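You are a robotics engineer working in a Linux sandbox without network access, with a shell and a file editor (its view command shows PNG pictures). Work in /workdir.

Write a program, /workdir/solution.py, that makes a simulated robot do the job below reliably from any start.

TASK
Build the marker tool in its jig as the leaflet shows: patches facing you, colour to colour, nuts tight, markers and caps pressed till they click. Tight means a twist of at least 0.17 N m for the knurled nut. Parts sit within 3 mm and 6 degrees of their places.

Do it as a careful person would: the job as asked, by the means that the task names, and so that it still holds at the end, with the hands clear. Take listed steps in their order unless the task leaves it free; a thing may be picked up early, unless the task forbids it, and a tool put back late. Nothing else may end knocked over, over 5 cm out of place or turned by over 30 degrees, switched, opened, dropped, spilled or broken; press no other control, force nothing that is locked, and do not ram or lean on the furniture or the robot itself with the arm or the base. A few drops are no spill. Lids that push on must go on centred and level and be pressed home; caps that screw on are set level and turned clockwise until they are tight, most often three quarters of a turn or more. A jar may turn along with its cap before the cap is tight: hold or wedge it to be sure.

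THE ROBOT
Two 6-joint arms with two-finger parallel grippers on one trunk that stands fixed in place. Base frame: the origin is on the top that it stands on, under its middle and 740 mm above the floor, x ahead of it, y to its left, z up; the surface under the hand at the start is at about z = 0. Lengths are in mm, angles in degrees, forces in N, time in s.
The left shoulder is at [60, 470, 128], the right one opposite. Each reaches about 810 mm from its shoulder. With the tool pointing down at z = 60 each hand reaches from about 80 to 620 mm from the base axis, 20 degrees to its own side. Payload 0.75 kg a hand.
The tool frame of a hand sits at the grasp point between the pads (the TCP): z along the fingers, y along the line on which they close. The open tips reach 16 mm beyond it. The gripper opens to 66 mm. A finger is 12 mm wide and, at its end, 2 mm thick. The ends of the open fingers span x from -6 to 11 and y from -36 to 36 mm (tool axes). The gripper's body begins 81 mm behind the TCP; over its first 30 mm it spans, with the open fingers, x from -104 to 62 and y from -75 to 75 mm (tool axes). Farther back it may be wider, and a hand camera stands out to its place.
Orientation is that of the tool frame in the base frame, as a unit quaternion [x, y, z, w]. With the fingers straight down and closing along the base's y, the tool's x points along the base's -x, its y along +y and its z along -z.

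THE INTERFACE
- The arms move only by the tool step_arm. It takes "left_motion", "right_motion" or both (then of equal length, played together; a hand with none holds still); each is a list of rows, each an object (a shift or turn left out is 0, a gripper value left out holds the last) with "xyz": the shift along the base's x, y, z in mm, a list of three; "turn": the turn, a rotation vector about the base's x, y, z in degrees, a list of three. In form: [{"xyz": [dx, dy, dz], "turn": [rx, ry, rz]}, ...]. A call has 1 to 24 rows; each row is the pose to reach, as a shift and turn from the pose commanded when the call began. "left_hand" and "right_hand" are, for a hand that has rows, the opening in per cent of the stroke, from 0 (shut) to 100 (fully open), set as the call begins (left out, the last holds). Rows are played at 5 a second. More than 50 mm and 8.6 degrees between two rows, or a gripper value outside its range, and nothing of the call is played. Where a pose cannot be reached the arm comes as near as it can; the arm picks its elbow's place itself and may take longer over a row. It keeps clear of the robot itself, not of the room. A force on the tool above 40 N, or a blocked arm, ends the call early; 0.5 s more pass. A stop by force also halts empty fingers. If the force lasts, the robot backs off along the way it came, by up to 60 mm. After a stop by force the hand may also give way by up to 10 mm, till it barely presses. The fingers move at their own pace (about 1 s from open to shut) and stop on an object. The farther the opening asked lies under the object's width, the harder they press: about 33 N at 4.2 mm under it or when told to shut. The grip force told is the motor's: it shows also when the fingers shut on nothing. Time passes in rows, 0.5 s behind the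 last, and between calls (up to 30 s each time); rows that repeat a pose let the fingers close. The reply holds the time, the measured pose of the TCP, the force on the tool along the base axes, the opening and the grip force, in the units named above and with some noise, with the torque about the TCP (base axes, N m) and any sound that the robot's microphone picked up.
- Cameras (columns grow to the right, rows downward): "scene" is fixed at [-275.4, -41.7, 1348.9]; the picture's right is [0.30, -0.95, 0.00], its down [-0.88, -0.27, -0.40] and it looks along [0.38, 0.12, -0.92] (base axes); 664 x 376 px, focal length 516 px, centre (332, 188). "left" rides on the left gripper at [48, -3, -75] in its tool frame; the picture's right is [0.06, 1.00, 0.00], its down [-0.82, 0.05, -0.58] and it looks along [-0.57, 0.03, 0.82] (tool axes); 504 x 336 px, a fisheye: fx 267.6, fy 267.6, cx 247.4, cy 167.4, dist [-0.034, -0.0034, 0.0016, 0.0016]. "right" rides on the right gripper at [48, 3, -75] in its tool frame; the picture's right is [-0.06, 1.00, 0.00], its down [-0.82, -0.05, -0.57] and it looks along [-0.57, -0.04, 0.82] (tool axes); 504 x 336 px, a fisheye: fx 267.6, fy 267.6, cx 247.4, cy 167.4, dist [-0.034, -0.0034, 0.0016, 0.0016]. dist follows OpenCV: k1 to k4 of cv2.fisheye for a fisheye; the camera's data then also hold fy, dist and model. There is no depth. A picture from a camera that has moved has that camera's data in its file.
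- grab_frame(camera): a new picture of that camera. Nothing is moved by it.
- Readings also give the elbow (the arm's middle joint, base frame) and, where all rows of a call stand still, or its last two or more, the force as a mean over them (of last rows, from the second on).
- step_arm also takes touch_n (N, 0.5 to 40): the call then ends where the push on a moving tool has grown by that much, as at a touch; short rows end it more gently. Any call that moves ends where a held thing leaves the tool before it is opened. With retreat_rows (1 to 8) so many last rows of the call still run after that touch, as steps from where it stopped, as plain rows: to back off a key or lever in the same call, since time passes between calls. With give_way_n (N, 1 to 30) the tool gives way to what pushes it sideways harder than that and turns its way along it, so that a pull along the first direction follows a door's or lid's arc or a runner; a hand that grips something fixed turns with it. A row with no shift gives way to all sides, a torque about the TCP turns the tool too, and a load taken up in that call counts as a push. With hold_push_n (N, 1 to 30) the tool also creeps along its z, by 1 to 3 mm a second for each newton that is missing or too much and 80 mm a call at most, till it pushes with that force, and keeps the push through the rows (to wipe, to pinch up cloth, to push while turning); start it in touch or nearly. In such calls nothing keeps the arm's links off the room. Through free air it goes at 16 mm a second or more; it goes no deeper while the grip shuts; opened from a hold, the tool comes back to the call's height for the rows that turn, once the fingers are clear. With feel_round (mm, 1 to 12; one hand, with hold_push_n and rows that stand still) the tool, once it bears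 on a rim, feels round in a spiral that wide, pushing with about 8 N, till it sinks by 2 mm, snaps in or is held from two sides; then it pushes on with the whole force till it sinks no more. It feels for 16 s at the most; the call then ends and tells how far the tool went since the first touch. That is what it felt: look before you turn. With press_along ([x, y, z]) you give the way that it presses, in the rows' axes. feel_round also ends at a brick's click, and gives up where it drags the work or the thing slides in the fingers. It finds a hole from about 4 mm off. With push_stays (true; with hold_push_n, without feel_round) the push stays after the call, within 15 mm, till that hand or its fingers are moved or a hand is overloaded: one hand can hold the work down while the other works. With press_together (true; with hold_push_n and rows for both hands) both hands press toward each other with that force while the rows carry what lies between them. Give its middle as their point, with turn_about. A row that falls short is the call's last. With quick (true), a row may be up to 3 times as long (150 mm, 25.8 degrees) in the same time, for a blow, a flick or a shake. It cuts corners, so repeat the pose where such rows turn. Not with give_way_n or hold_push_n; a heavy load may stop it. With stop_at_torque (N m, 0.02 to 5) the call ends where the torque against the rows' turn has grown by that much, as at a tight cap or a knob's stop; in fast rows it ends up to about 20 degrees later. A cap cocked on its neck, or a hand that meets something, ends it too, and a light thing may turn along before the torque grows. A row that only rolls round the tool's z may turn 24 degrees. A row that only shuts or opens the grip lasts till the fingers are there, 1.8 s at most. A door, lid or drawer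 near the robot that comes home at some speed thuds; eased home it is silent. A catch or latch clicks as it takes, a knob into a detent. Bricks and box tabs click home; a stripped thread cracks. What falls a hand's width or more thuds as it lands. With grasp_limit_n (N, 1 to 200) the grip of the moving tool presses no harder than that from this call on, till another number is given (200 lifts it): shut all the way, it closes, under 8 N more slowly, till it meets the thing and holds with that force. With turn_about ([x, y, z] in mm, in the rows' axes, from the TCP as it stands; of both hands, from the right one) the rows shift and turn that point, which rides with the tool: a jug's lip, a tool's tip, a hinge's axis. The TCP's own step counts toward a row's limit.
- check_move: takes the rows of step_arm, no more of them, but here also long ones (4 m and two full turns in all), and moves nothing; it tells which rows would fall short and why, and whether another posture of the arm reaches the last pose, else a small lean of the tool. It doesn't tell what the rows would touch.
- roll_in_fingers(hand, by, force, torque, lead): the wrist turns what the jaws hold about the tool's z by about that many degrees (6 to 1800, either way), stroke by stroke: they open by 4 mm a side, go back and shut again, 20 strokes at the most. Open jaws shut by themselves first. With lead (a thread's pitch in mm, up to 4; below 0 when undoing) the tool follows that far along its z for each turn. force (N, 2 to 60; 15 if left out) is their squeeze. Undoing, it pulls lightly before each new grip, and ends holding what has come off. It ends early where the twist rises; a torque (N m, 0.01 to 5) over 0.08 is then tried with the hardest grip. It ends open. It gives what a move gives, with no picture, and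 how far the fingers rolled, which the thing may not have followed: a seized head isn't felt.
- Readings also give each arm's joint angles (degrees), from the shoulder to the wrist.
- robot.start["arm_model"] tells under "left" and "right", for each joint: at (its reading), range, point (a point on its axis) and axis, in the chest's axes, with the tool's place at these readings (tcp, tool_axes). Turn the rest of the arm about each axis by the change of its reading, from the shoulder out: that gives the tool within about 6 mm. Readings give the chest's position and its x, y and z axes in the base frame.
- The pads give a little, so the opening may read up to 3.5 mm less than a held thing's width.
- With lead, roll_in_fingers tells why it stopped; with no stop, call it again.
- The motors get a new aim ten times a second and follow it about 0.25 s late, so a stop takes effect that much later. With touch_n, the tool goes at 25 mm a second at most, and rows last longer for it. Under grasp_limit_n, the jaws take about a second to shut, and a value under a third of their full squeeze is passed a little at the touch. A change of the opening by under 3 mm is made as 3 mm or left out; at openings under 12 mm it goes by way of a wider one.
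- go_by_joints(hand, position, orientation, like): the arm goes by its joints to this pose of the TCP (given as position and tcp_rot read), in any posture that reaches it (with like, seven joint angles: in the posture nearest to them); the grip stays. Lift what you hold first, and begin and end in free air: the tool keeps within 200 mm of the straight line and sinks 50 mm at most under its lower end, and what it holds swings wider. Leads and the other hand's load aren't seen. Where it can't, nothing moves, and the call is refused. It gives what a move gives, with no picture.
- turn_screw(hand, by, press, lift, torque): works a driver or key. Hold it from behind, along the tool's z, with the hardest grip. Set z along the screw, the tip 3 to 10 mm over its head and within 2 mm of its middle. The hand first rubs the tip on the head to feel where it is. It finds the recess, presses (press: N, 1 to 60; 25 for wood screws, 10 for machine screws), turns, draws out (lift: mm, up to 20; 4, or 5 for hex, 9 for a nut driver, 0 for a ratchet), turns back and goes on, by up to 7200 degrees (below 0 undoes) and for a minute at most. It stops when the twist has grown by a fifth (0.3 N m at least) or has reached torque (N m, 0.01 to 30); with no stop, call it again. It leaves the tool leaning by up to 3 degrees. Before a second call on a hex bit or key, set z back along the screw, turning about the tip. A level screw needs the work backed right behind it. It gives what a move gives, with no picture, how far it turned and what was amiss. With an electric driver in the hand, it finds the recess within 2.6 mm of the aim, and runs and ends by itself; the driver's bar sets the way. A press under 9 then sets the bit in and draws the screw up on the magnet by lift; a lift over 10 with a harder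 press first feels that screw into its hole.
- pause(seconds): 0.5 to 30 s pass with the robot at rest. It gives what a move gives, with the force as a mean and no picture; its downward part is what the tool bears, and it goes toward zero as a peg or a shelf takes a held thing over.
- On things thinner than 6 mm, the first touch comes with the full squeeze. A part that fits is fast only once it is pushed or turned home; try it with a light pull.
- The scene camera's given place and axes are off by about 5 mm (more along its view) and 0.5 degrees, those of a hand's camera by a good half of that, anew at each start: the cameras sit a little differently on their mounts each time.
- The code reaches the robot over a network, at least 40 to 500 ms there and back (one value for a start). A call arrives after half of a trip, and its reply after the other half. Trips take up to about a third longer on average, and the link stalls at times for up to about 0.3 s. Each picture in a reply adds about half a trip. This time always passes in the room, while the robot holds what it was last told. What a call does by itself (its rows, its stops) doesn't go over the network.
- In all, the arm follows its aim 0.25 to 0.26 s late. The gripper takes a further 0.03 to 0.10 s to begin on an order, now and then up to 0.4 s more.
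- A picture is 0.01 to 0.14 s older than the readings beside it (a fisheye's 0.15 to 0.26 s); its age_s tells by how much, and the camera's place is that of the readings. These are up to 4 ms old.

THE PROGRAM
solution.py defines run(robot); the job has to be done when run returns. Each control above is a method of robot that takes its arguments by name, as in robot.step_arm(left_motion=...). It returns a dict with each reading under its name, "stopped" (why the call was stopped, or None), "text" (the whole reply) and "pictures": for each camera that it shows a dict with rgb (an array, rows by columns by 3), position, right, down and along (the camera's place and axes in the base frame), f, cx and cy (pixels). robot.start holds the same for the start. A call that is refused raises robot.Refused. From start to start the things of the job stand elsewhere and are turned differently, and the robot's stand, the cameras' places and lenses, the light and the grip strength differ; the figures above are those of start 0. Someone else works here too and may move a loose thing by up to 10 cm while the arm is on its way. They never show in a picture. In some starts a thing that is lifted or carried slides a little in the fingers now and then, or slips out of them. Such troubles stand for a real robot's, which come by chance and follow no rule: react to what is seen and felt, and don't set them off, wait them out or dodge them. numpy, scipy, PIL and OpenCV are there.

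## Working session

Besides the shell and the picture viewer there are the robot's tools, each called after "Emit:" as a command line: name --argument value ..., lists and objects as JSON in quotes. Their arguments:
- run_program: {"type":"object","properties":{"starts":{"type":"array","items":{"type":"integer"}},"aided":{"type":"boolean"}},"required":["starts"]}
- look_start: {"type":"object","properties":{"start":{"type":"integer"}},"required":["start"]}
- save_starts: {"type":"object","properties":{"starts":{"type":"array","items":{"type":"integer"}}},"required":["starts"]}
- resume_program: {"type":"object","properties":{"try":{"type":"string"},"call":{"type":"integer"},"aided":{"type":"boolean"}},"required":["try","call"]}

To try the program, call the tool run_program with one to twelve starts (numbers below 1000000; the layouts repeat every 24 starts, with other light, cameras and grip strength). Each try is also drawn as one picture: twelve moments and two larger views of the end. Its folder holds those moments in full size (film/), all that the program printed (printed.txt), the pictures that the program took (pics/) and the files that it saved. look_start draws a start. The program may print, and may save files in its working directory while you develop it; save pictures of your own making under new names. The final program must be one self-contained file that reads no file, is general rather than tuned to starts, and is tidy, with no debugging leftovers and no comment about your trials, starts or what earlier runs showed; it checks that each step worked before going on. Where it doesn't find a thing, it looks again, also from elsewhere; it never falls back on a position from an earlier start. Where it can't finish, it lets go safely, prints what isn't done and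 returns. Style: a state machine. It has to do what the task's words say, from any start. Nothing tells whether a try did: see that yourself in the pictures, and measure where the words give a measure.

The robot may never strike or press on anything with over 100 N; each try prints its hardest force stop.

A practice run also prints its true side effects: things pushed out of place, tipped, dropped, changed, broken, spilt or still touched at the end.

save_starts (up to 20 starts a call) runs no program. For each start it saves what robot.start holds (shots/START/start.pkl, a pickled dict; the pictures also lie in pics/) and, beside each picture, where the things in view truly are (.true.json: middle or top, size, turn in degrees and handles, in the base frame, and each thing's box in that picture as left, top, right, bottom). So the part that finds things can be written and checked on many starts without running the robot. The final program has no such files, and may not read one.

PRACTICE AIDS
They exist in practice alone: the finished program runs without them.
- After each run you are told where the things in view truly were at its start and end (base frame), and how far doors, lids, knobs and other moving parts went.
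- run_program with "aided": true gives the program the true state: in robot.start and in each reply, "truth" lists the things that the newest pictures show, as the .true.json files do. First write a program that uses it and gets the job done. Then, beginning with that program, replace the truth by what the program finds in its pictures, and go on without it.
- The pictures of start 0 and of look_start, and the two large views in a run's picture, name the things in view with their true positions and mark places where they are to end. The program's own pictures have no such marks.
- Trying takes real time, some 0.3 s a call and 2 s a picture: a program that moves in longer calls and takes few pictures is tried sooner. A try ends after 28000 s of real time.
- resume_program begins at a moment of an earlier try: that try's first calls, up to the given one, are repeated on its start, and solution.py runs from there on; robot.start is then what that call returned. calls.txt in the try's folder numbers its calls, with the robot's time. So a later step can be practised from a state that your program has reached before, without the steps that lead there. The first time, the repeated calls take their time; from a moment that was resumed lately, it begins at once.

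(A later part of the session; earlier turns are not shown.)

```bash
cd /workdir; cat src/h_find.py
```

```text
# ------------------------------------------------------------ finding things

BENCH = (0.0, 620.0, -290.0, 660.0)


class Chart:
    """A grid over a part of the bench, onto which the views are laid at a chosen height."""

    def __init__(self, views, bounds=BENCH, step=2.0):
        self.views, self.step = views, step
        self.xy = np.stack(np.meshgrid(np.arange(*bounds[:2], step), np.arange(*bounds[2:], step), indexing="ij"), -1)
        self.fields = {}

    def points(self, z):
        return np.dstack([self.xy, z + np.zeros(self.xy.shape[:2])])

    def laid(self, z, others=()):
        """For each view, its pixel under each cell, and how much it counts there."""
        points = self.points(z)
        for view in self.views:
            weight = np.clip((560 - np.linalg.norm(points - view.eye, axis=-1)) / 260, 0, 1)
            uv = np.zeros(self.xy.shape, np.float32)
            uv[weight > 0], seen = in_sight(view, points[weight > 0], others)
            weight[weight > 0] *= seen
            yield view, uv, weight.astype(np.float32)

    def edges(self, z):
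        """The edges at a height, as vectors of twice their direction."""
        if z not in self.fields:
            total, count = 0.0, 0.7
            for view, uv, weight in self.laid(z):
                image = np.log(cv2.GaussianBlur(sample(view.rgb, uv).astype(np.float32), (0, 0), 0.7) + 12)
                gx, gy = (cv2.Sobel(image, -1, *order) / 8 for order in ((0, 1), (1, 0)))
                field = np.dstack([(gx * gx - gy * gy).sum(2), 2 * (gx * gy).sum(2)])
                weight = cv2.erode(weight, np.ones((5, 5)))
                total += field * (weight / (np.hypot(field[..., 0], field[..., 1]) + 0.004))[..., None]
                count += weight
            self.fields[z] = cv2.GaussianBlur(total / count[..., None], (0, 0), 0.8)
        return self.fields[z]

    def peaks(self, score, count, apart):
        """The cells of the best scores that lie some way apart."""
        score, found = score.copy(), []
        for _ in range(count):
            cell = np.unravel_index(score.argmax(), score.shape)
            found.append(cell)
            score[np.linalg.norm(self.xy - self.xy[cell], axis=-1) < apart] = -np.inf
        return found

    def likely_poses(self, shape, base, levels, yaws, count=3):
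        """Upright poses at which a shape's level edges best match those of the chart."""
        half, scores = int(shape.radius / self.step + norm(shape.middle[:2]) / self.step) + 2, []
        for yaw in yaws:
            score = 0.0
            for level in levels:
                edges = shape.edges[(np.abs(shape.edges[:, 2] - level) < 0.1) & (np.abs(shape.edges[:, 5]) < 0.1)]
                at = np.rint(edges[:, :3] @ about(2, yaw).T / self.step).astype(int) + half
                twice = 2 * (np.arctan2(edges[:, 4], edges[:, 3]) + math.radians(yaw + 90))
                for k, part in enumerate((np.cos(twice), np.sin(twice))):
                    kernel = np.zeros((2 * half + 1,) * 2, np.float32)
                    np.add.at(kernel, (at[:, 0], at[:, 1]), part)
                    score += cv2.filter2D(self.edges(base + level)[..., k], -1, kernel, borderType=cv2.BORDER_CONSTANT)
            scores.append(score)
        best = np.argmax(scores, axis=0)
        return [flat_pose(*self.xy[c], base, yaws[best[c]]) for c in self.peaks(np.max(scores, axis=0), count, 25)]


def nearest_views(views, point, count=7, others=()):
    """The closest views that have a point in sight."""
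    around = point + np.array([(0, 0, 0), (25, 0, 0), (-25, 0, 0), (0, 25, 0), (0, -25, 0)])
    seeing = [v for v in views if norm(v.eye - point) < 520 and in_sight(v, around, others)[1].sum() > 1]
    return sorted(seeing, key=lambda v: norm(v.eye - point))[:count]


LEVELS = {"jig": (10, 84.5), "marker rack": (8.5, 40.5), "plate rack": (8,), "housing": (80,), "plate": (10,)}


def find_big(kind, chart, others, bases=(0.0,), yaws=range(0, 360, 4)):
    """The best pose of an upright thing with straight edges, and the share of its edges found."""
    shape, fits = SHAPES[kind], []
    for base in bases:
        for T in chart.likely_poses(shape, base, LEVELS[kind], yaws):
            views = nearest_views(chart.views, place(T, shape.middle))
            for turned in (T, T @ flat_pose(0, 0, 0, 180)) if kind in ("housing", "plate rack") else (T,):
                turned = shifted(turned, place(T, shape.middle) - place(turned, shape.middle))
                fits.append(fit_edges(shape, turned, views, (4, 4, 4, 1, 1, 3), others))
    return max(fits, key=lambda fit: fit[1])


# Colours are log(R / G), log(B / G), counted from a neutral grey.
HUES = {"orange": (0.64, -0.77), "purple": (0.44, 0.9), "teal": (-1.0, 0.05)}
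MAT_COLOUR = np.array([-0.18, 0.15])


def chroma(view):
    if "chroma" not in view.cache:
        light = np.log(cv2.GaussianBlur(view.rgb.astype(np.float32), (0, 0), 0.8) + 3)
        view.cache["chroma"] = light[..., ::2] - light[..., 1:2]
    return view.cache["chroma"] - view.arm.cast


def balance_colours(arm, views):
    """Takes a camera's colour cast from the mat, which fills most of the bench."""
    points, arm.cast = Chart([], (80, 460, -200, 560), 12).points(0).reshape(-1, 3), np.zeros(2, np.float32)
    seen = [sample(chroma(v), uv[ok]) for v in views if v.arm is arm for uv, ok in [in_sight(v, points)]]
    arm.cast = (np.median(np.vstack(seen), axis=0) - MAT_COLOUR).astype(np.float32)


def evidence(view, colour):
    """From 0 to 1, how much each pixel looks like a colour or, with none, like a spring's thin wire."""
    if ("evidence", colour) not in view.cache:
        if colour:
            a, b = HUES[colour]
            along, off = chroma(view) @ np.float32((a, b)), np.abs(chroma(view) @ np.float32((-b, a)))
            value = (along - 1.1 * np.maximum(off - 0.08, 0) - 0.22) / 0.2
        else:
            smooth = cv2.GaussianBlur(view.rgb, (0, 0), 0.8).astype(np.float32)
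            plain = cv2.GaussianBlur(cv2.medianBlur(view.rgb, 9), (0, 0), 0.8).astype(np.float32)
            fine = cv2.GaussianBlur(np.linalg.norm(smooth - plain, axis=2), (0, 0), 0.8)
            value = np.maximum(fine / np.median(fine[open_mask(view) > 0]) - 1.3, 0) / 4
            value = cv2.morphologyEx(value, cv2.MORPH_CLOSE, cv2.getStructuringElement(cv2.MORPH_ELLIPSE, (5, 5)))
        view.cache["evidence", colour] = np.clip(value, 0, 1 if colour else 9).astype(np.float32)
    return view.cache["evidence", colour]


def own_evidence(view, thing, colour):
    """A mask of the pixels where a known thing itself shows a colour or fine lines."""
    mask = np.zeros(view.rgb.shape[:2], np.uint8)
    if thing.kind == "housing" or thing.kind in ROUND and colour in (None, thing.colour):
        points = patch(BORES[COLOURS.index(colour)])[:, :3] if colour and thing.kind == "housing" else thing.shape.rims
        hull = cv2.convexHull(view.project(place(thing.T, points)).astype(np.int32))
        cv2.polylines(cv2.fillConvexPoly(mask, hull, 1), [hull], True, 1, 5)
    elif colour is None:
        for u, v in edge_samples(view, thing.shape, thing.T, spacing=2)[1]:
            cv2.circle(mask, (round(u), round(v)), 3, 1, -1)
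    return mask > 0


def unexplained(view, colour, others):
    """The pixels where the known things give no evidence of their own."""
    mask = open_mask(view) > 0
    for thing in others:
        if thing.kind in SHAPES and angle_between(thing.middle - view.eye, view.T[:3, 2]) < 85:
            key = "own", thing.kind, thing.T.tobytes(), colour
            if key not in view.cache:
                view.cache[key] = np.nonzero(own_evidence(view, thing, colour))
            mask[view.cache[key]] = False
    return mask.astype(np.float32)


BORE_RINGS = np.array([ring(z, 8)[::3, :3] for z in (0, 30)])


class Blob:
    """The evidence for a small part round one place, against which its outline is tried."""

    def __init__(self, views, colour, others, point, size):
        self.layers = []
        for view in views:
            far = norm(point - view.eye)
            grid = np.stack(np.meshgrid(np.arange(0, 504, 4), np.arange(0, 336, 4)), -1) + 1.5
            off = np.linalg.norm(grid - view.project(point), axis=-1)
            near = off < 1.3 * size * view.f / far + 6
            seen = near.astype(np.float32)
            seen[near] = in_sight(view, view.eye + view.rays(grid[near]) * (far - 16), others)[1]
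            seen = (cv2.resize(seen, view.rgb.shape[1::-1]) > 0.7) * unexplained(view, colour, others)
            value = evidence(view, colour)
            if colour is None:
                core = cv2.resize((off < 11 * view.f / far).astype(np.float32), view.rgb.shape[1::-1]) * seen > 0.5
                value = np.minimum(value / max(np.percentile(value[core], 40), 0.5), 1) if core.any() else value
            both = np.dstack([((2.6 if colour else 2) * value - 1) * seen, seen]) * (far / view.f) ** 2
            self.layers.append((view, np.cumsum(both, axis=1, dtype=np.float32)))

    def score(self, shape, T):
        hollow = self.measure(place(T, BORE_RINGS), True) if shape.clear else (0, 0)
        return self.measure(place(T, shape.rims))[0] - hollow[0]

    def measure(self, points, through=False):
        """The evidence inside the points' outline (or through two rings), less that against, and the area seen."""
        total = np.zeros(2)
        for view, sums in self.layers:
            uv = view.project(points).astype(np.float32)
            if through:
                area, uv = cv2.intersectConvexConvex(*map(cv2.convexHull, uv))
                if area < 4:
                    continue
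            hull = cv2.convexHull(uv)[:, 0]
            hull = np.vstack([hull, hull[:1]])
            run = np.r_[0, np.cumsum(np.hypot(*np.diff(hull, axis=0).T))]
            at = np.linspace(0, run[-1], 161)
            u, v = np.interp(at, run, hull[:, 0]), np.interp(at, run, hull[:, 1])
            total += (v[2::2] - v[:-2:2]) @ sample(sums, np.c_[np.clip(u[1::2] - 0.5, 0, 503), v[1::2]])
        return total

    def climb(self, shape, T, moves, scales=(3, 1.5, 0.7)):
        """Moves a pose by the given twists while its score grows."""
        best = self.score(shape, T)
        for scale in scales:
            for _ in range(5):
                before = best
                for move in np.vstack([moves, -moves]):
                    new = twisted(T, scale * move, place(T, shape.middle))
                    score = self.score(shape, new)
                    if score > best:
                        T, best = new, score
                if best == before:
                    break
        return T, best

    def contrast(self, shape, T):
        """How much more evidence there is inside the outline than round it, from 0 to about 1."""
        points = place(T, shape.rims)
        middle = place(T, shape.middle)
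        inner, outer = self.measure(points), self.measure(points + 9 * unit(points - middle))
        around = (outer[0] - inner[0] - 50) / (outer[1] - inner[1] + 100)
        if shape.clear:
            inner -= self.measure(place(T, BORE_RINGS), True)
        return (min(inner[0] / (inner[1] + 100), 1) - around) / 2


def support(things, xy):
    """The height of what a small part would rest on."""
    points = np.concatenate([xy, np.full(np.shape(xy)[:-1] + (1,), 4.0)], -1)
    height = np.zeros(points.shape[:-1])
    for thing in things:
        if thing.kind in ("jig", "marker rack", "plate rack"):
            height = np.where(thing.distance(points) < 1, thing.shape.boxes[0, 2, 1], height)
    return height


def is_lying(T):
    return abs(T[2, 2]) < 0.7


def lying_pose(shape, point, yaw):
    """A round part lying on a point with its z axis along a heading."""
    R = np.c_[-EZ, heading(yaw + 90), heading(yaw)]
    return pose(point + EZ * shape.rounds[:, 4].max() - R @ shape.middle, R)


SLIDES, SPIN = np.eye(6)[:2], np.eye(6)[5:] * 3


def refit(thing, views, others, slack=3.0):
    """A resting part's pose as the views show it, and how sure it is that it is there (above 0.4: it is)."""
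    shape, lying = thing.shape, is_lying(thing.T)
    if thing.kind == "spring":
        blob = Blob(views, None, others, thing.middle, 45)
        T, _ = blob.climb(shape, thing.T, np.vstack([SLIDES, SPIN]) if lying else SLIDES, (2, 1, 0.4))
        return T, blob.contrast(shape, T)
    tilt, rise = 0.5 if thing.kind in ROUND and not lying else 4.0, 0.25 if thing.kind == "nut" else 0.7
    T, share = fit_edges(shape, thing.T, views, (slack, slack, rise, tilt, tilt, slack), others, (6, 4, 3, 2, 1.5, 1, 1))
    if thing.kind == "nut":
        return T, min(share * 1.3, nut_likeness(T, views, others))
    return T, min(share * 1.3, 1.5 * colour_shown(thing, T, views, others) if thing.colour else 1)


def held_part(view, thing, hold, point):
    """A thing's pose in the hand, where it may have slid down or turned about a point, and how sure that is."""
    if thing.kind == "spring":
        return held_spring(view, hold)

    def fit(slid, spread, reaches):
        T = shifted(view.tool @ hold, -slid * EZ)
        return fit_edges(thing.shape, T, [view], spread, (), reaches, view.tool[:3, :3], point)

    fits = [fit(0, (0.4, 0.4, 0.5, 1, 0.6, 1), (4, 3, 2, 1.5, 1, 1))]
    fits += [fit(slid, (1.5, 0.4, 1.5, 1, 4, 1), (8, 5, 3, 2, 1.5, 1, 1)) for slid in (0, 4, 9)]
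    T, share = max(fits, key=lambda fit: fit[1] + 0.08 * (fit is fits[0]))
    return inverse(view.tool) @ T, share


def held_spring(view, hold):
    """Shifts a helix sideways onto the wire, which is warmer in colour than what lies behind it."""
    rgb, wire = cv2.GaussianBlur(view.rgb.astype(np.float32), (0, 0), 0.9), spring_wire()
    red, blue = np.exp(-view.arm.cast)
    warmth = rgb @ np.float32((red, 0.15, -blue)) / (cv2.GaussianBlur(rgb[..., 1], (0, 0), 8) + 10)
    moved = lambda x: hold @ pose((x[0], x[1], 0))

    def misfit(x):
        uv, seen = in_sight(view, place(view.tool @ moved(x), wire @ about(2, 20 * x[2])))
        aside = 1.8 * unit(np.gradient(uv, axis=0)[:, ::-1] * (1, -1))
        ridge = np.array([2, -1, -1]) @ sample(warmth, [uv, uv + aside, uv - aside])
        return 0.025 * norm(x[:2]) ** 2 - 30 * (np.clip(ridge, -0.12, 0.12) * seen).mean()

    starts = sorted(np.array(list(itertools.product(np.arange(-1.5, 2, 0.5), (0,), range(18)))), key=misfit)
    simplex = np.vstack([np.zeros(3), 0.4 * np.eye(3)])
    best = min((minimize(misfit, x, method="Nelder-Mead", options={"initial_simplex": x + simplex, "maxfev": 100})
                for x in starts[:4]), key=lambda fit: fit.fun)
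    return moved(best.x), -best.fun


def seated_pose(thing, views, others):
    """The pose of a part that is in its place or stands proud of it, and the share of its edges found."""
    spread = (0.5, 0.5, 3, 0.4, 0.4, 0.4) if thing.kind in ROUND else (2, 2, 3, 2, 2, 2)
    fits = [fit_edges(thing.shape, shifted(thing.T, up * EZ), views, spread, others, (6, 4, 3, 2, 1.5, 1, 1))
            for up in (0, 5, 10, 16)]
    return max(fits, key=lambda fit: fit[1] + 0.05 * (fit is fits[0]))


def glints_in(mouth, view):
    """Whether a spring's wire shows in the mouth of a bore."""
    uv, seen = in_sight(view, place(mouth, np.vstack([ring(0, r)[:, :3] for r in np.linspace(1, 8, 6)])))
    return seen.mean() > 0.6 and np.percentile(sample(evidence(view, None), uv[seen]), 95) > 1.2


def best_reading(views, kinds, colour, others, point):
    """The part, standing or lying, that best explains the views round a point, and how sure that is."""
    blob, tried = Blob(views, colour, others, point + 12 * EZ, 70), []
    for kind in kinds:
        shape = SHAPES[kind]
        lying = [lying_pose(shape, point, yaw) for yaw in range(0, 180 if len(shape.rounds) == 1 else 360, 15)]
        for T, moves in ((pose(point), SLIDES), (max(lying, key=lambda T: blob.score(shape, T)), [*SLIDES, *SPIN])):
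            T, score = blob.climb(shape, T, np.array(moves), (4, 2, 1))
            tried.append([Thing(kind, shape, T, colour), blob.contrast(shape, T), score])
    most = max(score for _, _, score in tried)
    for reading in tried:
        if colour and reading[1] > 0.4 and reading[2] > 0.6 * most:
            reading[0].T, reading[1] = refit(reading[0], views, others)
        elif colour:
            reading[1] = 0.0
    return max(tried, key=lambda reading: max(reading[1], 0) * reading[2])[:2]


def find_blobs(chart, kinds, colour, others, count):
    """Things of some kinds where a colour, or wire, stands out; each with its contrast, the best first."""
    floor = support(others, chart.xy)
    total, weights = 0.0, 0.0
    for view, uv, weight in chart.laid(floor + 10, others):
        weight = weight * sample(unexplained(view, colour, others), uv, cv2.INTER_NEAREST)
        spread = lambda image: cv2.GaussianBlur(image, (0, 0), (3 if colour else 5) / chart.step)
        total = total + spread(sample(np.minimum(evidence(view, colour), 1), uv) * weight)
        weights = weights + spread(weight)
    score = total / (weights + 0.5) * (np.min([t.distance(chart.points(floor + 10)) for t in others], axis=0) > 4)
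    found = []
    for cell in chart.peaks(score, count, 20):
        point = np.r_[chart.xy[cell], floor[cell]]
        if score[cell] > 0.2 and all(thing.distance(point + 10 * EZ) > 6 for thing, _ in found):
            thing, contrast = best_reading(nearest_views(chart.views, point + 10 * EZ, 6, others), kinds, colour, others, point)
            if all(norm(thing.middle - other.middle) > 14 for other, _ in found):
                found.append((thing, contrast))
    return sorted(found, key=lambda reading: -reading[1])


def nut_likeness(T, views, others):
    """Near 1 where the views show a grey disc with a dark hole in it."""
    disc, values = place(T, ring(16, 7.5)[::4, :3]), []
    for view in views:
        uv, seen = in_sight(view, np.vstack([place(T, (0, 0, 16)), disc]), others)
        if seen.all():
            light, tint = sample(view.rgb, uv).mean(1), np.median(sample(chroma(view), uv[1:]), axis=0)
            values.append(min(3 * (1 - light[0] / np.percentile(light[1:], 20)), 1) * (norm(tint) < 0.15))
    return sum(values) / (len(values) + 0.3)


def find_nuts(chart, others):
    """Nuts standing on the bench or on a base, each with how likely it is, the best first."""
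    shape, found = SHAPES["nut"], []
    for base in (0.0, 10.0):
        for T in chart.likely_poses(shape, base, (16,), (0,), 12):
            if abs(support(others, T[:2, 3]) - base) < 3 and min(t.distance(place(T, (0, 0, 12))) for t in others) > 4:
                views = nearest_views(chart.views, T[:3, 3], 6, others)
                T, share = fit_edges(shape, T, views, (3, 3, 1.5, 0.1, 0.1, 0.1), others, (3, 2, 1.5, 1))
                found.append((Thing("nut", shape, T), nut_likeness(T, views, others) * min(share / 0.4, 1)))
    return sorted(found, key=lambda reading: -reading[1])


def patches_match(T, views, others):
    """How well the housing's patches show where they would be at the pose T."""
    points, total = place(T, [(x, -17.5, 64) for x in BORES]), 0.0
    for view in views:
        uv, seen = in_sight(view, points, [*others, Thing("housing", SHAPES["housing"], T)], -0.3)
        total += seen @ [2 * sample(evidence(view, colour), at[None])[0] - 1 for colour, at in zip(COLOURS, uv)]
    return total


def find_leaflet(bench, points, views, others):
    """The leaflet leans back behind the jig; its print gives most of the scene's points."""
    points = place(inverse(bench), points)
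    x, y, z = points[(points[:, 0] > 200) & (points[:, 2] > 5) & (np.abs(points[:, 1]) < 240)].T
    A, usual = np.c_[np.ones(len(x)), y, z], np.array([248, 0, 0.58])
    plane, firm = usual, np.diag([0.01, 400, 25])
    for scale in (20, 10, 5, 3, 2, 2):
        weighted = A.T / (1 + ((x - A @ plane) / scale) ** 2) ** 2
        plane = np.linalg.solve(weighted @ A + firm, weighted @ x + firm @ usual)
    R = about(2, -math.degrees(math.atan(plane[1]))) @ about(1, math.degrees(math.atan(plane[2])))
    sheet, T = Shape([(0, 1, -210, 210, 0, 297)]), bench @ pose((plane[0], 0, 0), R)
    views = sorted(views, key=lambda view: -len(edge_samples(view, sheet, T)[0]))[:6]
    T, _ = max((fit_edges(sheet, T @ pose((0, side, 0)), views, (1, 8, 4, 0.3, 0.3, 0.3), others, (5, 3, 1.5), T[:3, :3])
                for side in range(-40, 41, 10)), key=lambda fit: fit[1])
    return Thing("leaflet", Shape([(0, 160, -216, 216, 0, 305), (-12, 0, -216, 216, -14, 8)]), T)


def open_end_lead(thing, views, others):
    """Above 0 where the hole of a cap or plunger shows, dark in a lighter rim, at the end at which its pose has it."""
    lead = 0.0
    for view in views:
        T, _ = refit(thing, [view], others)
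        eye = place(inverse(T), view.eye)
        on_top = eye[2] > thing.shape.middle[2]
        end = on_top * thing.shape.rounds[:, 3].max() * EZ
        facing, up = unit(eye - end)[2] * (1 if on_top else -1), unit(eye * (1, 1, 0))
        face = place(T, end + np.arange(-1, 1.1)[:, None, None] * up + np.arange(-7, 7.1, 0.2)[:, None] * np.cross(EZ, up))
        uv, seen = in_sight(view, face.reshape(-1, 3), others)
        if facing > 0.2 and seen.all():
            light = np.log(sample(cv2.GaussianBlur(view.rgb, (0, 0), 0.6), uv).max(1) + 3.0).reshape(face.shape[:2])
            rim = np.maximum(light[:, :13], light[:, -13:]).min()
            hollow = min(rim - np.percentile(light[:, 15:-15], 15) - 0.36, 0.5)
            lead += facing * (hollow if on_top != (thing.kind == "cap") else -hollow)
    return lead


def end_for_end(thing):
    return thing.T @ twisted(pose(), np.r_[0, 0, 0, 180, 0, 0], thing.shape.middle)


def colour_shown(thing, T, views, others):
    """The share of a round part's coloured body that shows its colour, were it at the pose T."""
    z0, z1 = thing.shape.rounds[0, 2:4]
    points, total, count = place(T, np.linspace(z0 + 4, z1 - 4, 12)[:, None] * EZ), 0.0, 0.2
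    for view in nearest_views(views, points[-1], 6, others):
        uv, seen = in_sight(view, points, others, 3.0)
        sideways = 1 - (unit(view.eye - points[-1]) @ T[:3, 2]) ** 2
        total += sideways * sample(evidence(view, thing.colour), uv[seen]).sum()
        count += sideways * seen.sum()
    return total / count
```

```bash
cd /workdir; cat src/g_room.py src/i_grasp.py
```

```text
# ------------------------------------------------------------- keeping clear

FINGER_STATIONS = np.array([16, 10, 4, -3, -11, -20, -30, -42, -55, -72])
STRAYS = 40.0
FOOT_ZONE = turned_shape((0, 86, 115))


def body_balls(arm, q, width):
    """Balls (x, y, z, radius) that cover an arm with its hand. The fingers are points and come first."""
    T, points, axes = arm.chain(q + arm.fix[:6])
    fingers = finger_points(width, FINGER_STATIONS).reshape(-1, 3)
    hand = np.vstack([np.c_[fingers, np.zeros(len(fingers))], HAND_BALLS])
    hand[:, :3] = place(T, hand[:, :3])
    shoulder, elbow, wrist = points[1:4]
    corner = shoulder + turn(-axes[1] * 11.31) @ (elbow - shoulder) * 0.98
    links = [(*(elbow + t * (wrist - elbow)), 36) for t in np.linspace(0.1, 0.9, 6)]
    links += [(*(p + side * 33 * axes[1]), 24) for p in (corner, elbow) for side in (-1, 1)]
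    return np.vstack([hand, links]) + np.r_[arm.fix[12:], 0]


def guard_gap(arm, q, width):
    """How far the hand is from the zone round its arm's foot that the robot, going by its readings, keeps out of."""
    if norm((arm.nominal(q)[:3, 3] - arm.shoulder)[:2]) > 300:
        return math.inf
    balls = body_balls(arm, q - arm.fix[:6], width)
    return (FOOT_ZONE.distance(balls[:, :3] - arm.fix[12:] - arm.shoulder * (1, 1, 0)) - balls[:, 3]).min()


def fixed_things():
    """The robot's pole and the arms' feet."""
    foot = turned_shape((0, 22, 112), (22, 150, 66))
    return [Thing("pole", turned_shape((0, 900, 52)), pose()),
            Thing("foot", foot, pose((60, 470, 0))), Thing("foot", foot, pose((60, -470, 0)))]


class Room:
    """What the hands have to keep clear of."""

    def __init__(self):
        self.things = fixed_things()
        self.wall = 595.0
        self.cramped = False  # whether grasps may be planned without a margin

    def standing(self, *skip):
        return [t for t in self.things if t.T is not None and t not in skip]

    def gaps(self, balls, skip=()):
        """Each ball's distance from the nearest thing, up to 40 mm."""
        centres, radii = balls[:, :3], balls[:, 3]
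        gaps = np.minimum(self.wall - centres[:, 1] - radii, 40.0)
        things = self.standing(*skip)
        middles, sizes = np.array([t.middle for t in things]), np.array([t.shape.radius for t in things])
        near = np.linalg.norm(centres - middles[:, None], axis=2) < sizes[:, None] + radii + 40
        for thing, which in zip(things, near):
            if which.any():
                gaps[which] = np.minimum(gaps[which], thing.distance(centres[which]) - radii[which])
        return gaps

    def clearance(self, arm, q, width):
        """How far an arm and its load are from everything, and from the layer where strays may lie."""
        balls = body_balls(arm, q, width)
        if arm.load is not None:
            hull = place(arm.tool(q) @ arm.hold, arm.load.shape.hull)
            balls = np.vstack([balls, np.c_[hull, np.zeros(len(hull))]])
        return min(self.gaps(balls, [arm.load]).min(), (balls[:, 2] - balls[:, 3]).min() - STRAYS, guard_gap(arm, q, width))

    def leg_is_free(self, arm, a, b, width, needs):
        """Whether the joints can go straight from a to b. needs gives the room wanted at a point."""
        ends = arm.tool(a)[:3, 3], arm.tool(b)[:3, 3]
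        count = math.ceil(max(norm(ends[0] - ends[1]) / 18, np.abs(b - a).max() / 5, 1))
        for i in sorted(range(1, count + 1), key=lambda i: -(i & -i)):
            q = a + (b - a) * i / count
            if self.clearance(arm, q, width) < needs(q):
                return False
        return True

    def way(self, arm, goal, width, thorough=True):
        """Joint readings that lead to the goal through free air, or None."""
        ends = [(arm.tool(q)[:3, 3], self.clearance(arm, q, width)) for q in (arm.q, goal)]
        for most, growth in ((18.0, 0.12), (9.0, 0.04))[:1 + thorough]:
            def needs(q):
                at = arm.tool(q)[:3, 3]
                return min([most] + [room - 2 + growth * norm(at - end) for end, room in ends])

            def free(a, b):
                key = a.tobytes() + b.tobytes()
                if key not in known:
                    known[key] = self.leg_is_free(arm, a, b, width, needs)
                return known[key]

            known = {}
            way = plain_way(arm, goal, free)
            if way is not None:
                return way
        return grown_way(arm.q, goal, free) if thorough else None


def detours(arm, q):
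    """Joint readings above and beside q."""
    T = arm.tool(q)
    out = unit((T[:3, 3] - arm.shoulder) * (1, 1, 0))
    steps = ((50, 0), (110, 0), (60, 60), (60, -60), (170, 0), (130, 110), (130, -110), (0, 90))
    found = [arm.solve(shifted(T, up * EZ + away * out), q) for up, away in steps]
    return [new for new in found if new is not None] + [q - (0, lift, 0, 0, 0, 0) for lift in (8, 16) if q[1] > 0]


def plain_way(arm, goal, free):
    """The shortest of the ways over a few likely points whose legs are all free."""
    start = arm.q
    if free(start, goal):
        return [goal]
    firsts = [q for q in detours(arm, start) if free(start, q)]
    lasts = [q for q in detours(arm, goal) if free(q, goal)]
    high = [np.r_[max(q[0], 20), -5, 85, 0, 90, q[5]] for q in (start, goal, (start + goal) / 2)]
    ways = [[q] for q in firsts + lasts + detours(arm, (start + goal) / 2) + high] + [[a, b] for a in firsts for b in lasts]
    ways += [[a, m, b] for a in firsts[:2] for m in high for b in lasts[:2]]
    length = lambda way: np.abs(np.diff([start, *way, goal], axis=0)[:, :5]).sum() + 15 * len(way)
    for way in sorted(ways, key=length):
        if all(free(a, b) for a, b in zip([start] + way, way + [goal])):
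            return way + [goal]
    return None


def grown_way(start, goal, free):
    """A way found by growing random trees from both ends till they can be joined, or None."""
    random, trees = np.random.default_rng(0), ([[start]], [[goal]])
    low = np.maximum(np.minimum(start, goal) - (30, 40, 40, 30, 30, 30), JOINT_RANGE[:, 0] + 5)
    high = np.minimum(np.maximum(start, goal) + (30, 10, 25, 30, 30, 30), JOINT_RANGE[:, 1] - 5)
    nearest = lambda tree, q: min(tree, key=lambda branch: norm(branch[-1] - q))
    for n in range(500):
        aim = random.uniform(low, high)
        branch = nearest(trees[n % 2], aim)
        new = branch[-1] + unit(aim - branch[-1]) * random.uniform(4, 25)
        if new[4] > 12 and free(branch[-1], new):
            trees[n % 2].append(branch + [new])
            other = nearest(trees[1 - n % 2], new)
            if free(new, other[-1]):
                way = (branch + [new] + other[::-1])[::1 - 2 * (n % 2)]
                short = [0]
                while short[-1] < len(way) - 1:
                    at = short[-1]
                    short.append(next((k for k in range(len(way) - 1, at + 1, -1) if free(way[at], way[k])), at + 1))
                return [way[k] for k in short[1:]]
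    return None


# ----------------------------------------------------------- planning grasps

PAD_MIDDLE, FINGER_END = 2.7, 16.0
HOVER = 42.0
LEFT_SHOULDER = Linkage("left").shoulder
# For each kind: its width in the fingers, the height of the grasp and that of the fingertips
# when the tool is upright, and how far it is lifted to come free.
GRIPS = {"housing": (34, 68, 59, 30), "plate": (34, 5.5, 1.8, 35), "spring": (20.4, 22, 17.5, 40),
         "plunger": (18, 43, 37, 40), "nut": (23.2, 11, 6, 40), "marker": (11.4, 58, 50, 48), "cap": (15.2, 31, 24, 45)}
LEANS = {"housing": (0, 15, -15, 30, -30), "plate": (0, 8, -8), "nut": (0,),
         "marker": (0, 15, 25, 35, 45, 55, 65, 75)}
USUAL_LEANS = (0, 12, -12, 22, -22, 32, -32, 45, -45, 55, -55, 65, -65)


class Grasp:
    """A thing's pose in the hand, its width there, the point between the pads, and a cost."""

    def __init__(self, R, point, pad, width, cost):
        self.hold, self.point, self.width, self.cost = inverse(pose(point - R @ pad, R)), point, width, cost


def grasps_of(thing, ferry, cramped):
    """The ways to hold a thing. One that is only ferried may be held at any slant, by an end or end to end."""
    width, height, tips, _ = GRIPS[thing.kind]
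    lying, awkward = is_lying(thing.T), ferry and thing.kind in ROUND
    length = 2 * thing.shape.middle[2]

    def pad(slant, edge):
        deep, slant = height - tips, math.radians(abs(slant))
        if lying:
            deep = min(deep, (thing.shape.rounds[0, 4] - 1.4 - 5.5 * math.sin(slant)) / max(math.cos(slant), 0.1))
        return np.array([(0.5 if thing.kind == "nut" else PAD_MIDDLE) + edge, 0, FINGER_END - deep])

    places = [(height, 0, 0)]
    if awkward:
        places += [(z, 0, 5 + abs(z / length - 0.5) * 15) for z in length * np.array([0.08, 0.3, 0.92])] if lying else [
            (height, edge, 8) for edge in (-3.5, 3.5)]
    leans = range(-120, 121, 5 if cramped else 10) if awkward else LEANS.get(thing.kind, USUAL_LEANS)
    for (z, edge, extra), lean, look in itertools.product(places, leans, (0,) if thing.kind in ROUND else (0, 180)):
        if not lying or abs(lean) > 33:
            cost = extra + ((abs(lean) - 90 * (lying and ferry)) / 22) ** 2 + 3 * (lean < -20 and not ferry)
            yield Grasp(tool_turn(look, lean), z * EZ, pad(90 - abs(lean), edge), width, cost)
    if awkward and lying and thing.kind in ("spring", "plunger", "cap"):
        for edge, slant, side in itertools.product((0, -3.5, 3.5), (0, 12, -12, 22, -22, 32, -32, 42, -42), (1, -1)):
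            R = about(2, slant) @ np.c_[-side * EY, -side * EZ, EX]
            cost = 2 + 6 * (edge != 0) + (slant / 22) ** 2
            yield Grasp(R, thing.shape.middle, pad(slant, edge), np.ptp(thing.shape.rims[:, 2]), cost)


def spins_of(thing, T):
    """The poses that are as good as T, by the thing's symmetry."""
    if thing.kind not in ROUND:
        return [T @ flat_pose(0, 0, 0, a) for a in ((0, 180) if thing.kind == "plate" else (0,))]
    if is_lying(T):
        level = unit(np.cross(EZ, T[:3, 2]))
        return [pose(T[:3, 3], np.c_[np.cross(y, T[:3, 2]), y, T[:3, 2]]) for y in (level, -level)]
    return [T @ flat_pose(0, 0, 0, a) for a in range(0, 360, 15)]


def sources_of(thing):
    """The equal poses at which a thing may be taken."""
    sources = spins_of(thing, thing.T)
    if thing.kind == "spring" and is_lying(thing.T):
        sources += spins_of(thing, end_for_end(thing))
    return sources


def reachable(arm, T):
    """The joint readings for a pose in the usual posture, or None."""
    return next((q for q in arm.solutions(T, 6) if q[4] > 14 and q[2] > 30), None)


def strain(q):
    return (abs(q[5]) / 150) ** 4 + (q[3] / 45) ** 2 + (max(55 - q[2], 0) / 15) ** 2 + (max(40 - q[4], 0) / 20) ** 2


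def crowding(room, arm, q, width, thing):
    """A cost for how close the hand comes to other things; infinite where it would touch."""
    balls = body_balls(arm, q, width)
    fingers, floor = balls[:, 3] == 0, support(room.standing(), balls[:, :2])
    if (balls[:, 2] - floor).min() < -1:
        return math.inf
    balls[:, 2] = np.maximum(balls[:, 2], floor + 3)
    gaps = room.gaps(balls, [thing])
    finger_gap = gaps[fingers].min()
    body_gap = min(gaps[~fingers].min(), (balls[~fingers, 2] - balls[~fingers, 3]).min(), guard_gap(arm, q, width))
    if finger_gap < (-0.9 if room.cramped else 0.8) or body_gap < (0.3 if room.cramped else 3):
        return math.inf
    return 6 / (finger_gap + 1) + 25 / (body_gap + 2)


def backed(T, distance):
    return T @ pose((0, 0, -distance))


def best_approach(room, arm, thing, poses, grasp, rise, bound=math.inf):
    """Of a thing's equal poses, the one best worked at with a grasp: (cost, pose, opening), or None."""
    best, options = None, []
    for T in poses:
        tool = T @ inverse(grasp.hold)
        qs = [reachable(arm, at) for at in (tool, backed(tool, HOVER), shifted(tool, rise * EZ))]
        if all(q is not None and np.abs(q - qs[0]).max() < 60 for q in qs):
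            options.append((max(strain(q) for q in qs), T, qs))
    for cost, T, qs in sorted(options, key=lambda option: option[0]):
        eye, point = arm.camera(qs[1])[:3, 3], place(T, [grasp.point])
        screens = [t for t in room.standing(thing) if t.kind in ROUND and t.distance(point)[0] > 8]
        if cost < bound and not any(t.hides(eye, point, 4)[0] for t in screens):
            for spare in (20, 12, 7):
                width, total = min(grasp.width + spare, 66), cost + 14 / spare
                for q, share in zip(qs, (1, 0.2, 0.2)):
                    if total < bound:
                        total += share * crowding(room, arm, q, width, thing)
                if total < bound:
                    best, bound = (total, T, width), total
    return best


class Plan:
    """How an arm takes a thing (at one of its equal poses) and where it puts it."""

    def __init__(self, cost, arm, grasp, source, opening, target, release):
        self.cost, self.arm, self.grasp = cost, arm, grasp
        self.source, self.opening, self.target, self.release = source, opening, target, release


def takes_of(room, arm, thing, ferry):
    """The good ways to take a thing, the best first: (cost, grasp, pose, opening)."""
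    takes, bound = [], math.inf
    for grasp in sorted(grasps_of(thing, ferry, room.cramped), key=lambda grasp: grasp.cost):
        take = grasp.cost < bound and best_approach(room, arm, thing, sources_of(thing), grasp, GRIPS[thing.kind][3])
        if take:
            takes.append((grasp.cost + take[0], grasp, *take[1:]))
            bound = min(bound, takes[-1][0] + 5) if ferry else bound
    return sorted(takes, key=lambda take: take[0])


def plan_move(room, arm, thing, takes, target, rise):
    """The best plan to bring a thing to a target from a height above it, or None."""
    best, bound = None, math.inf
    for cost, grasp, source, opening in takes:
        put = cost + 1 < bound and best_approach(room, arm, thing, spins_of(thing, target), grasp, rise, bound - cost)
        if put:
            bound = cost + put[0]
            best = Plan(bound, arm, grasp, source, opening, *put[1:])
    return best


def plan_fit(room, arm, thing, goal, rise):
    return plan_move(room, arm, thing, takes_of(room, arm, thing, False), goal, rise)


def free_spots(room, thing, arm):
    """Free places on the bench where an arm may set a thing down for the left one, the best first."""
    points = Chart([], (120, 440, -80, 460), 20).points(10).reshape(-1, 3)
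    gaps = np.min([t.distance(points) for t in room.standing(thing)], axis=0) - thing.shape.radius
    reach = lambda shoulder: np.linalg.norm((points - shoulder)[:, :2], axis=1)
    cost = 900 / np.clip(gaps, 1e-3, 70) + sum(np.maximum(np.abs(reach(shoulder) - 360) - 110, 0) ** 2 / 400
                                               for shoulder in (arm.shoulder, LEFT_SHOULDER))
    spots = []
    for i in np.argsort(cost):
        if cost[i] < 110 and all(norm(points[i, :2] - spot[:2]) > 35 for spot in spots):
            spots.append(points[i] * (1, 1, 0))
    return spots[:8]


def resting_poses(thing, spot):
    if is_lying(thing.T) or thing.kind in ("cap", "marker"):
        return [lying_pose(thing.shape, spot, yaw) for yaw in range(0, 360, 45)]
    return [flat_pose(*spot, yaw) for yaw in ((0,) if thing.kind in ROUND else range(0, 360, 45))]


def plan_aside(room, arm, left, thing, goal, rise):
    """A plan to set a thing down on the bench, from where the left arm can bring it to its goal; or None."""
    takes, was = takes_of(room, arm, thing, True), thing.T
    for spot in free_spots(room, thing, arm) if takes else ():
        options = []
        for thing.T in resting_poses(thing, spot):
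            onward = plan_fit(room, left, thing, goal, rise)
            if onward is not None:
                options.append((onward.cost, thing.T))
        thing.T = was
        for _, T in sorted(options, key=lambda option: option[0]):
            plan = plan_move(room, arm, thing, takes, T, 50)
            if plan is not None:
                return plan
    return None


def viewpoint(room, arm, point, look, far, skip, slant):
    """Joint readings from which the camera sees a point well, about along a heading; or None."""
    options = []
    for swing, lean, more in itertools.product((0, 25, -25, 55, -55), (5, -12, 22, 40), (0, 45, 100)):
        options.append((abs(swing) / 30 + abs(lean - slant) / 25 + more / 35, look + swing, lean, far + more))
    for _, toward, lean, distance in sorted(options):
        R = tool_turn(toward, lean)
        eye = point - distance * R @ arm.mount[:3, :3] @ unit([0, -0.26, 1])
        q = reachable(arm, pose(eye - R @ arm.true_mount()[:3, 3], R))
        if q is not None and room.clearance(arm, q, 66) > 10:
            if not any(t.hides(eye, point[None], 4)[0] for t in room.standing(*skip)):
                return q
    return None
```

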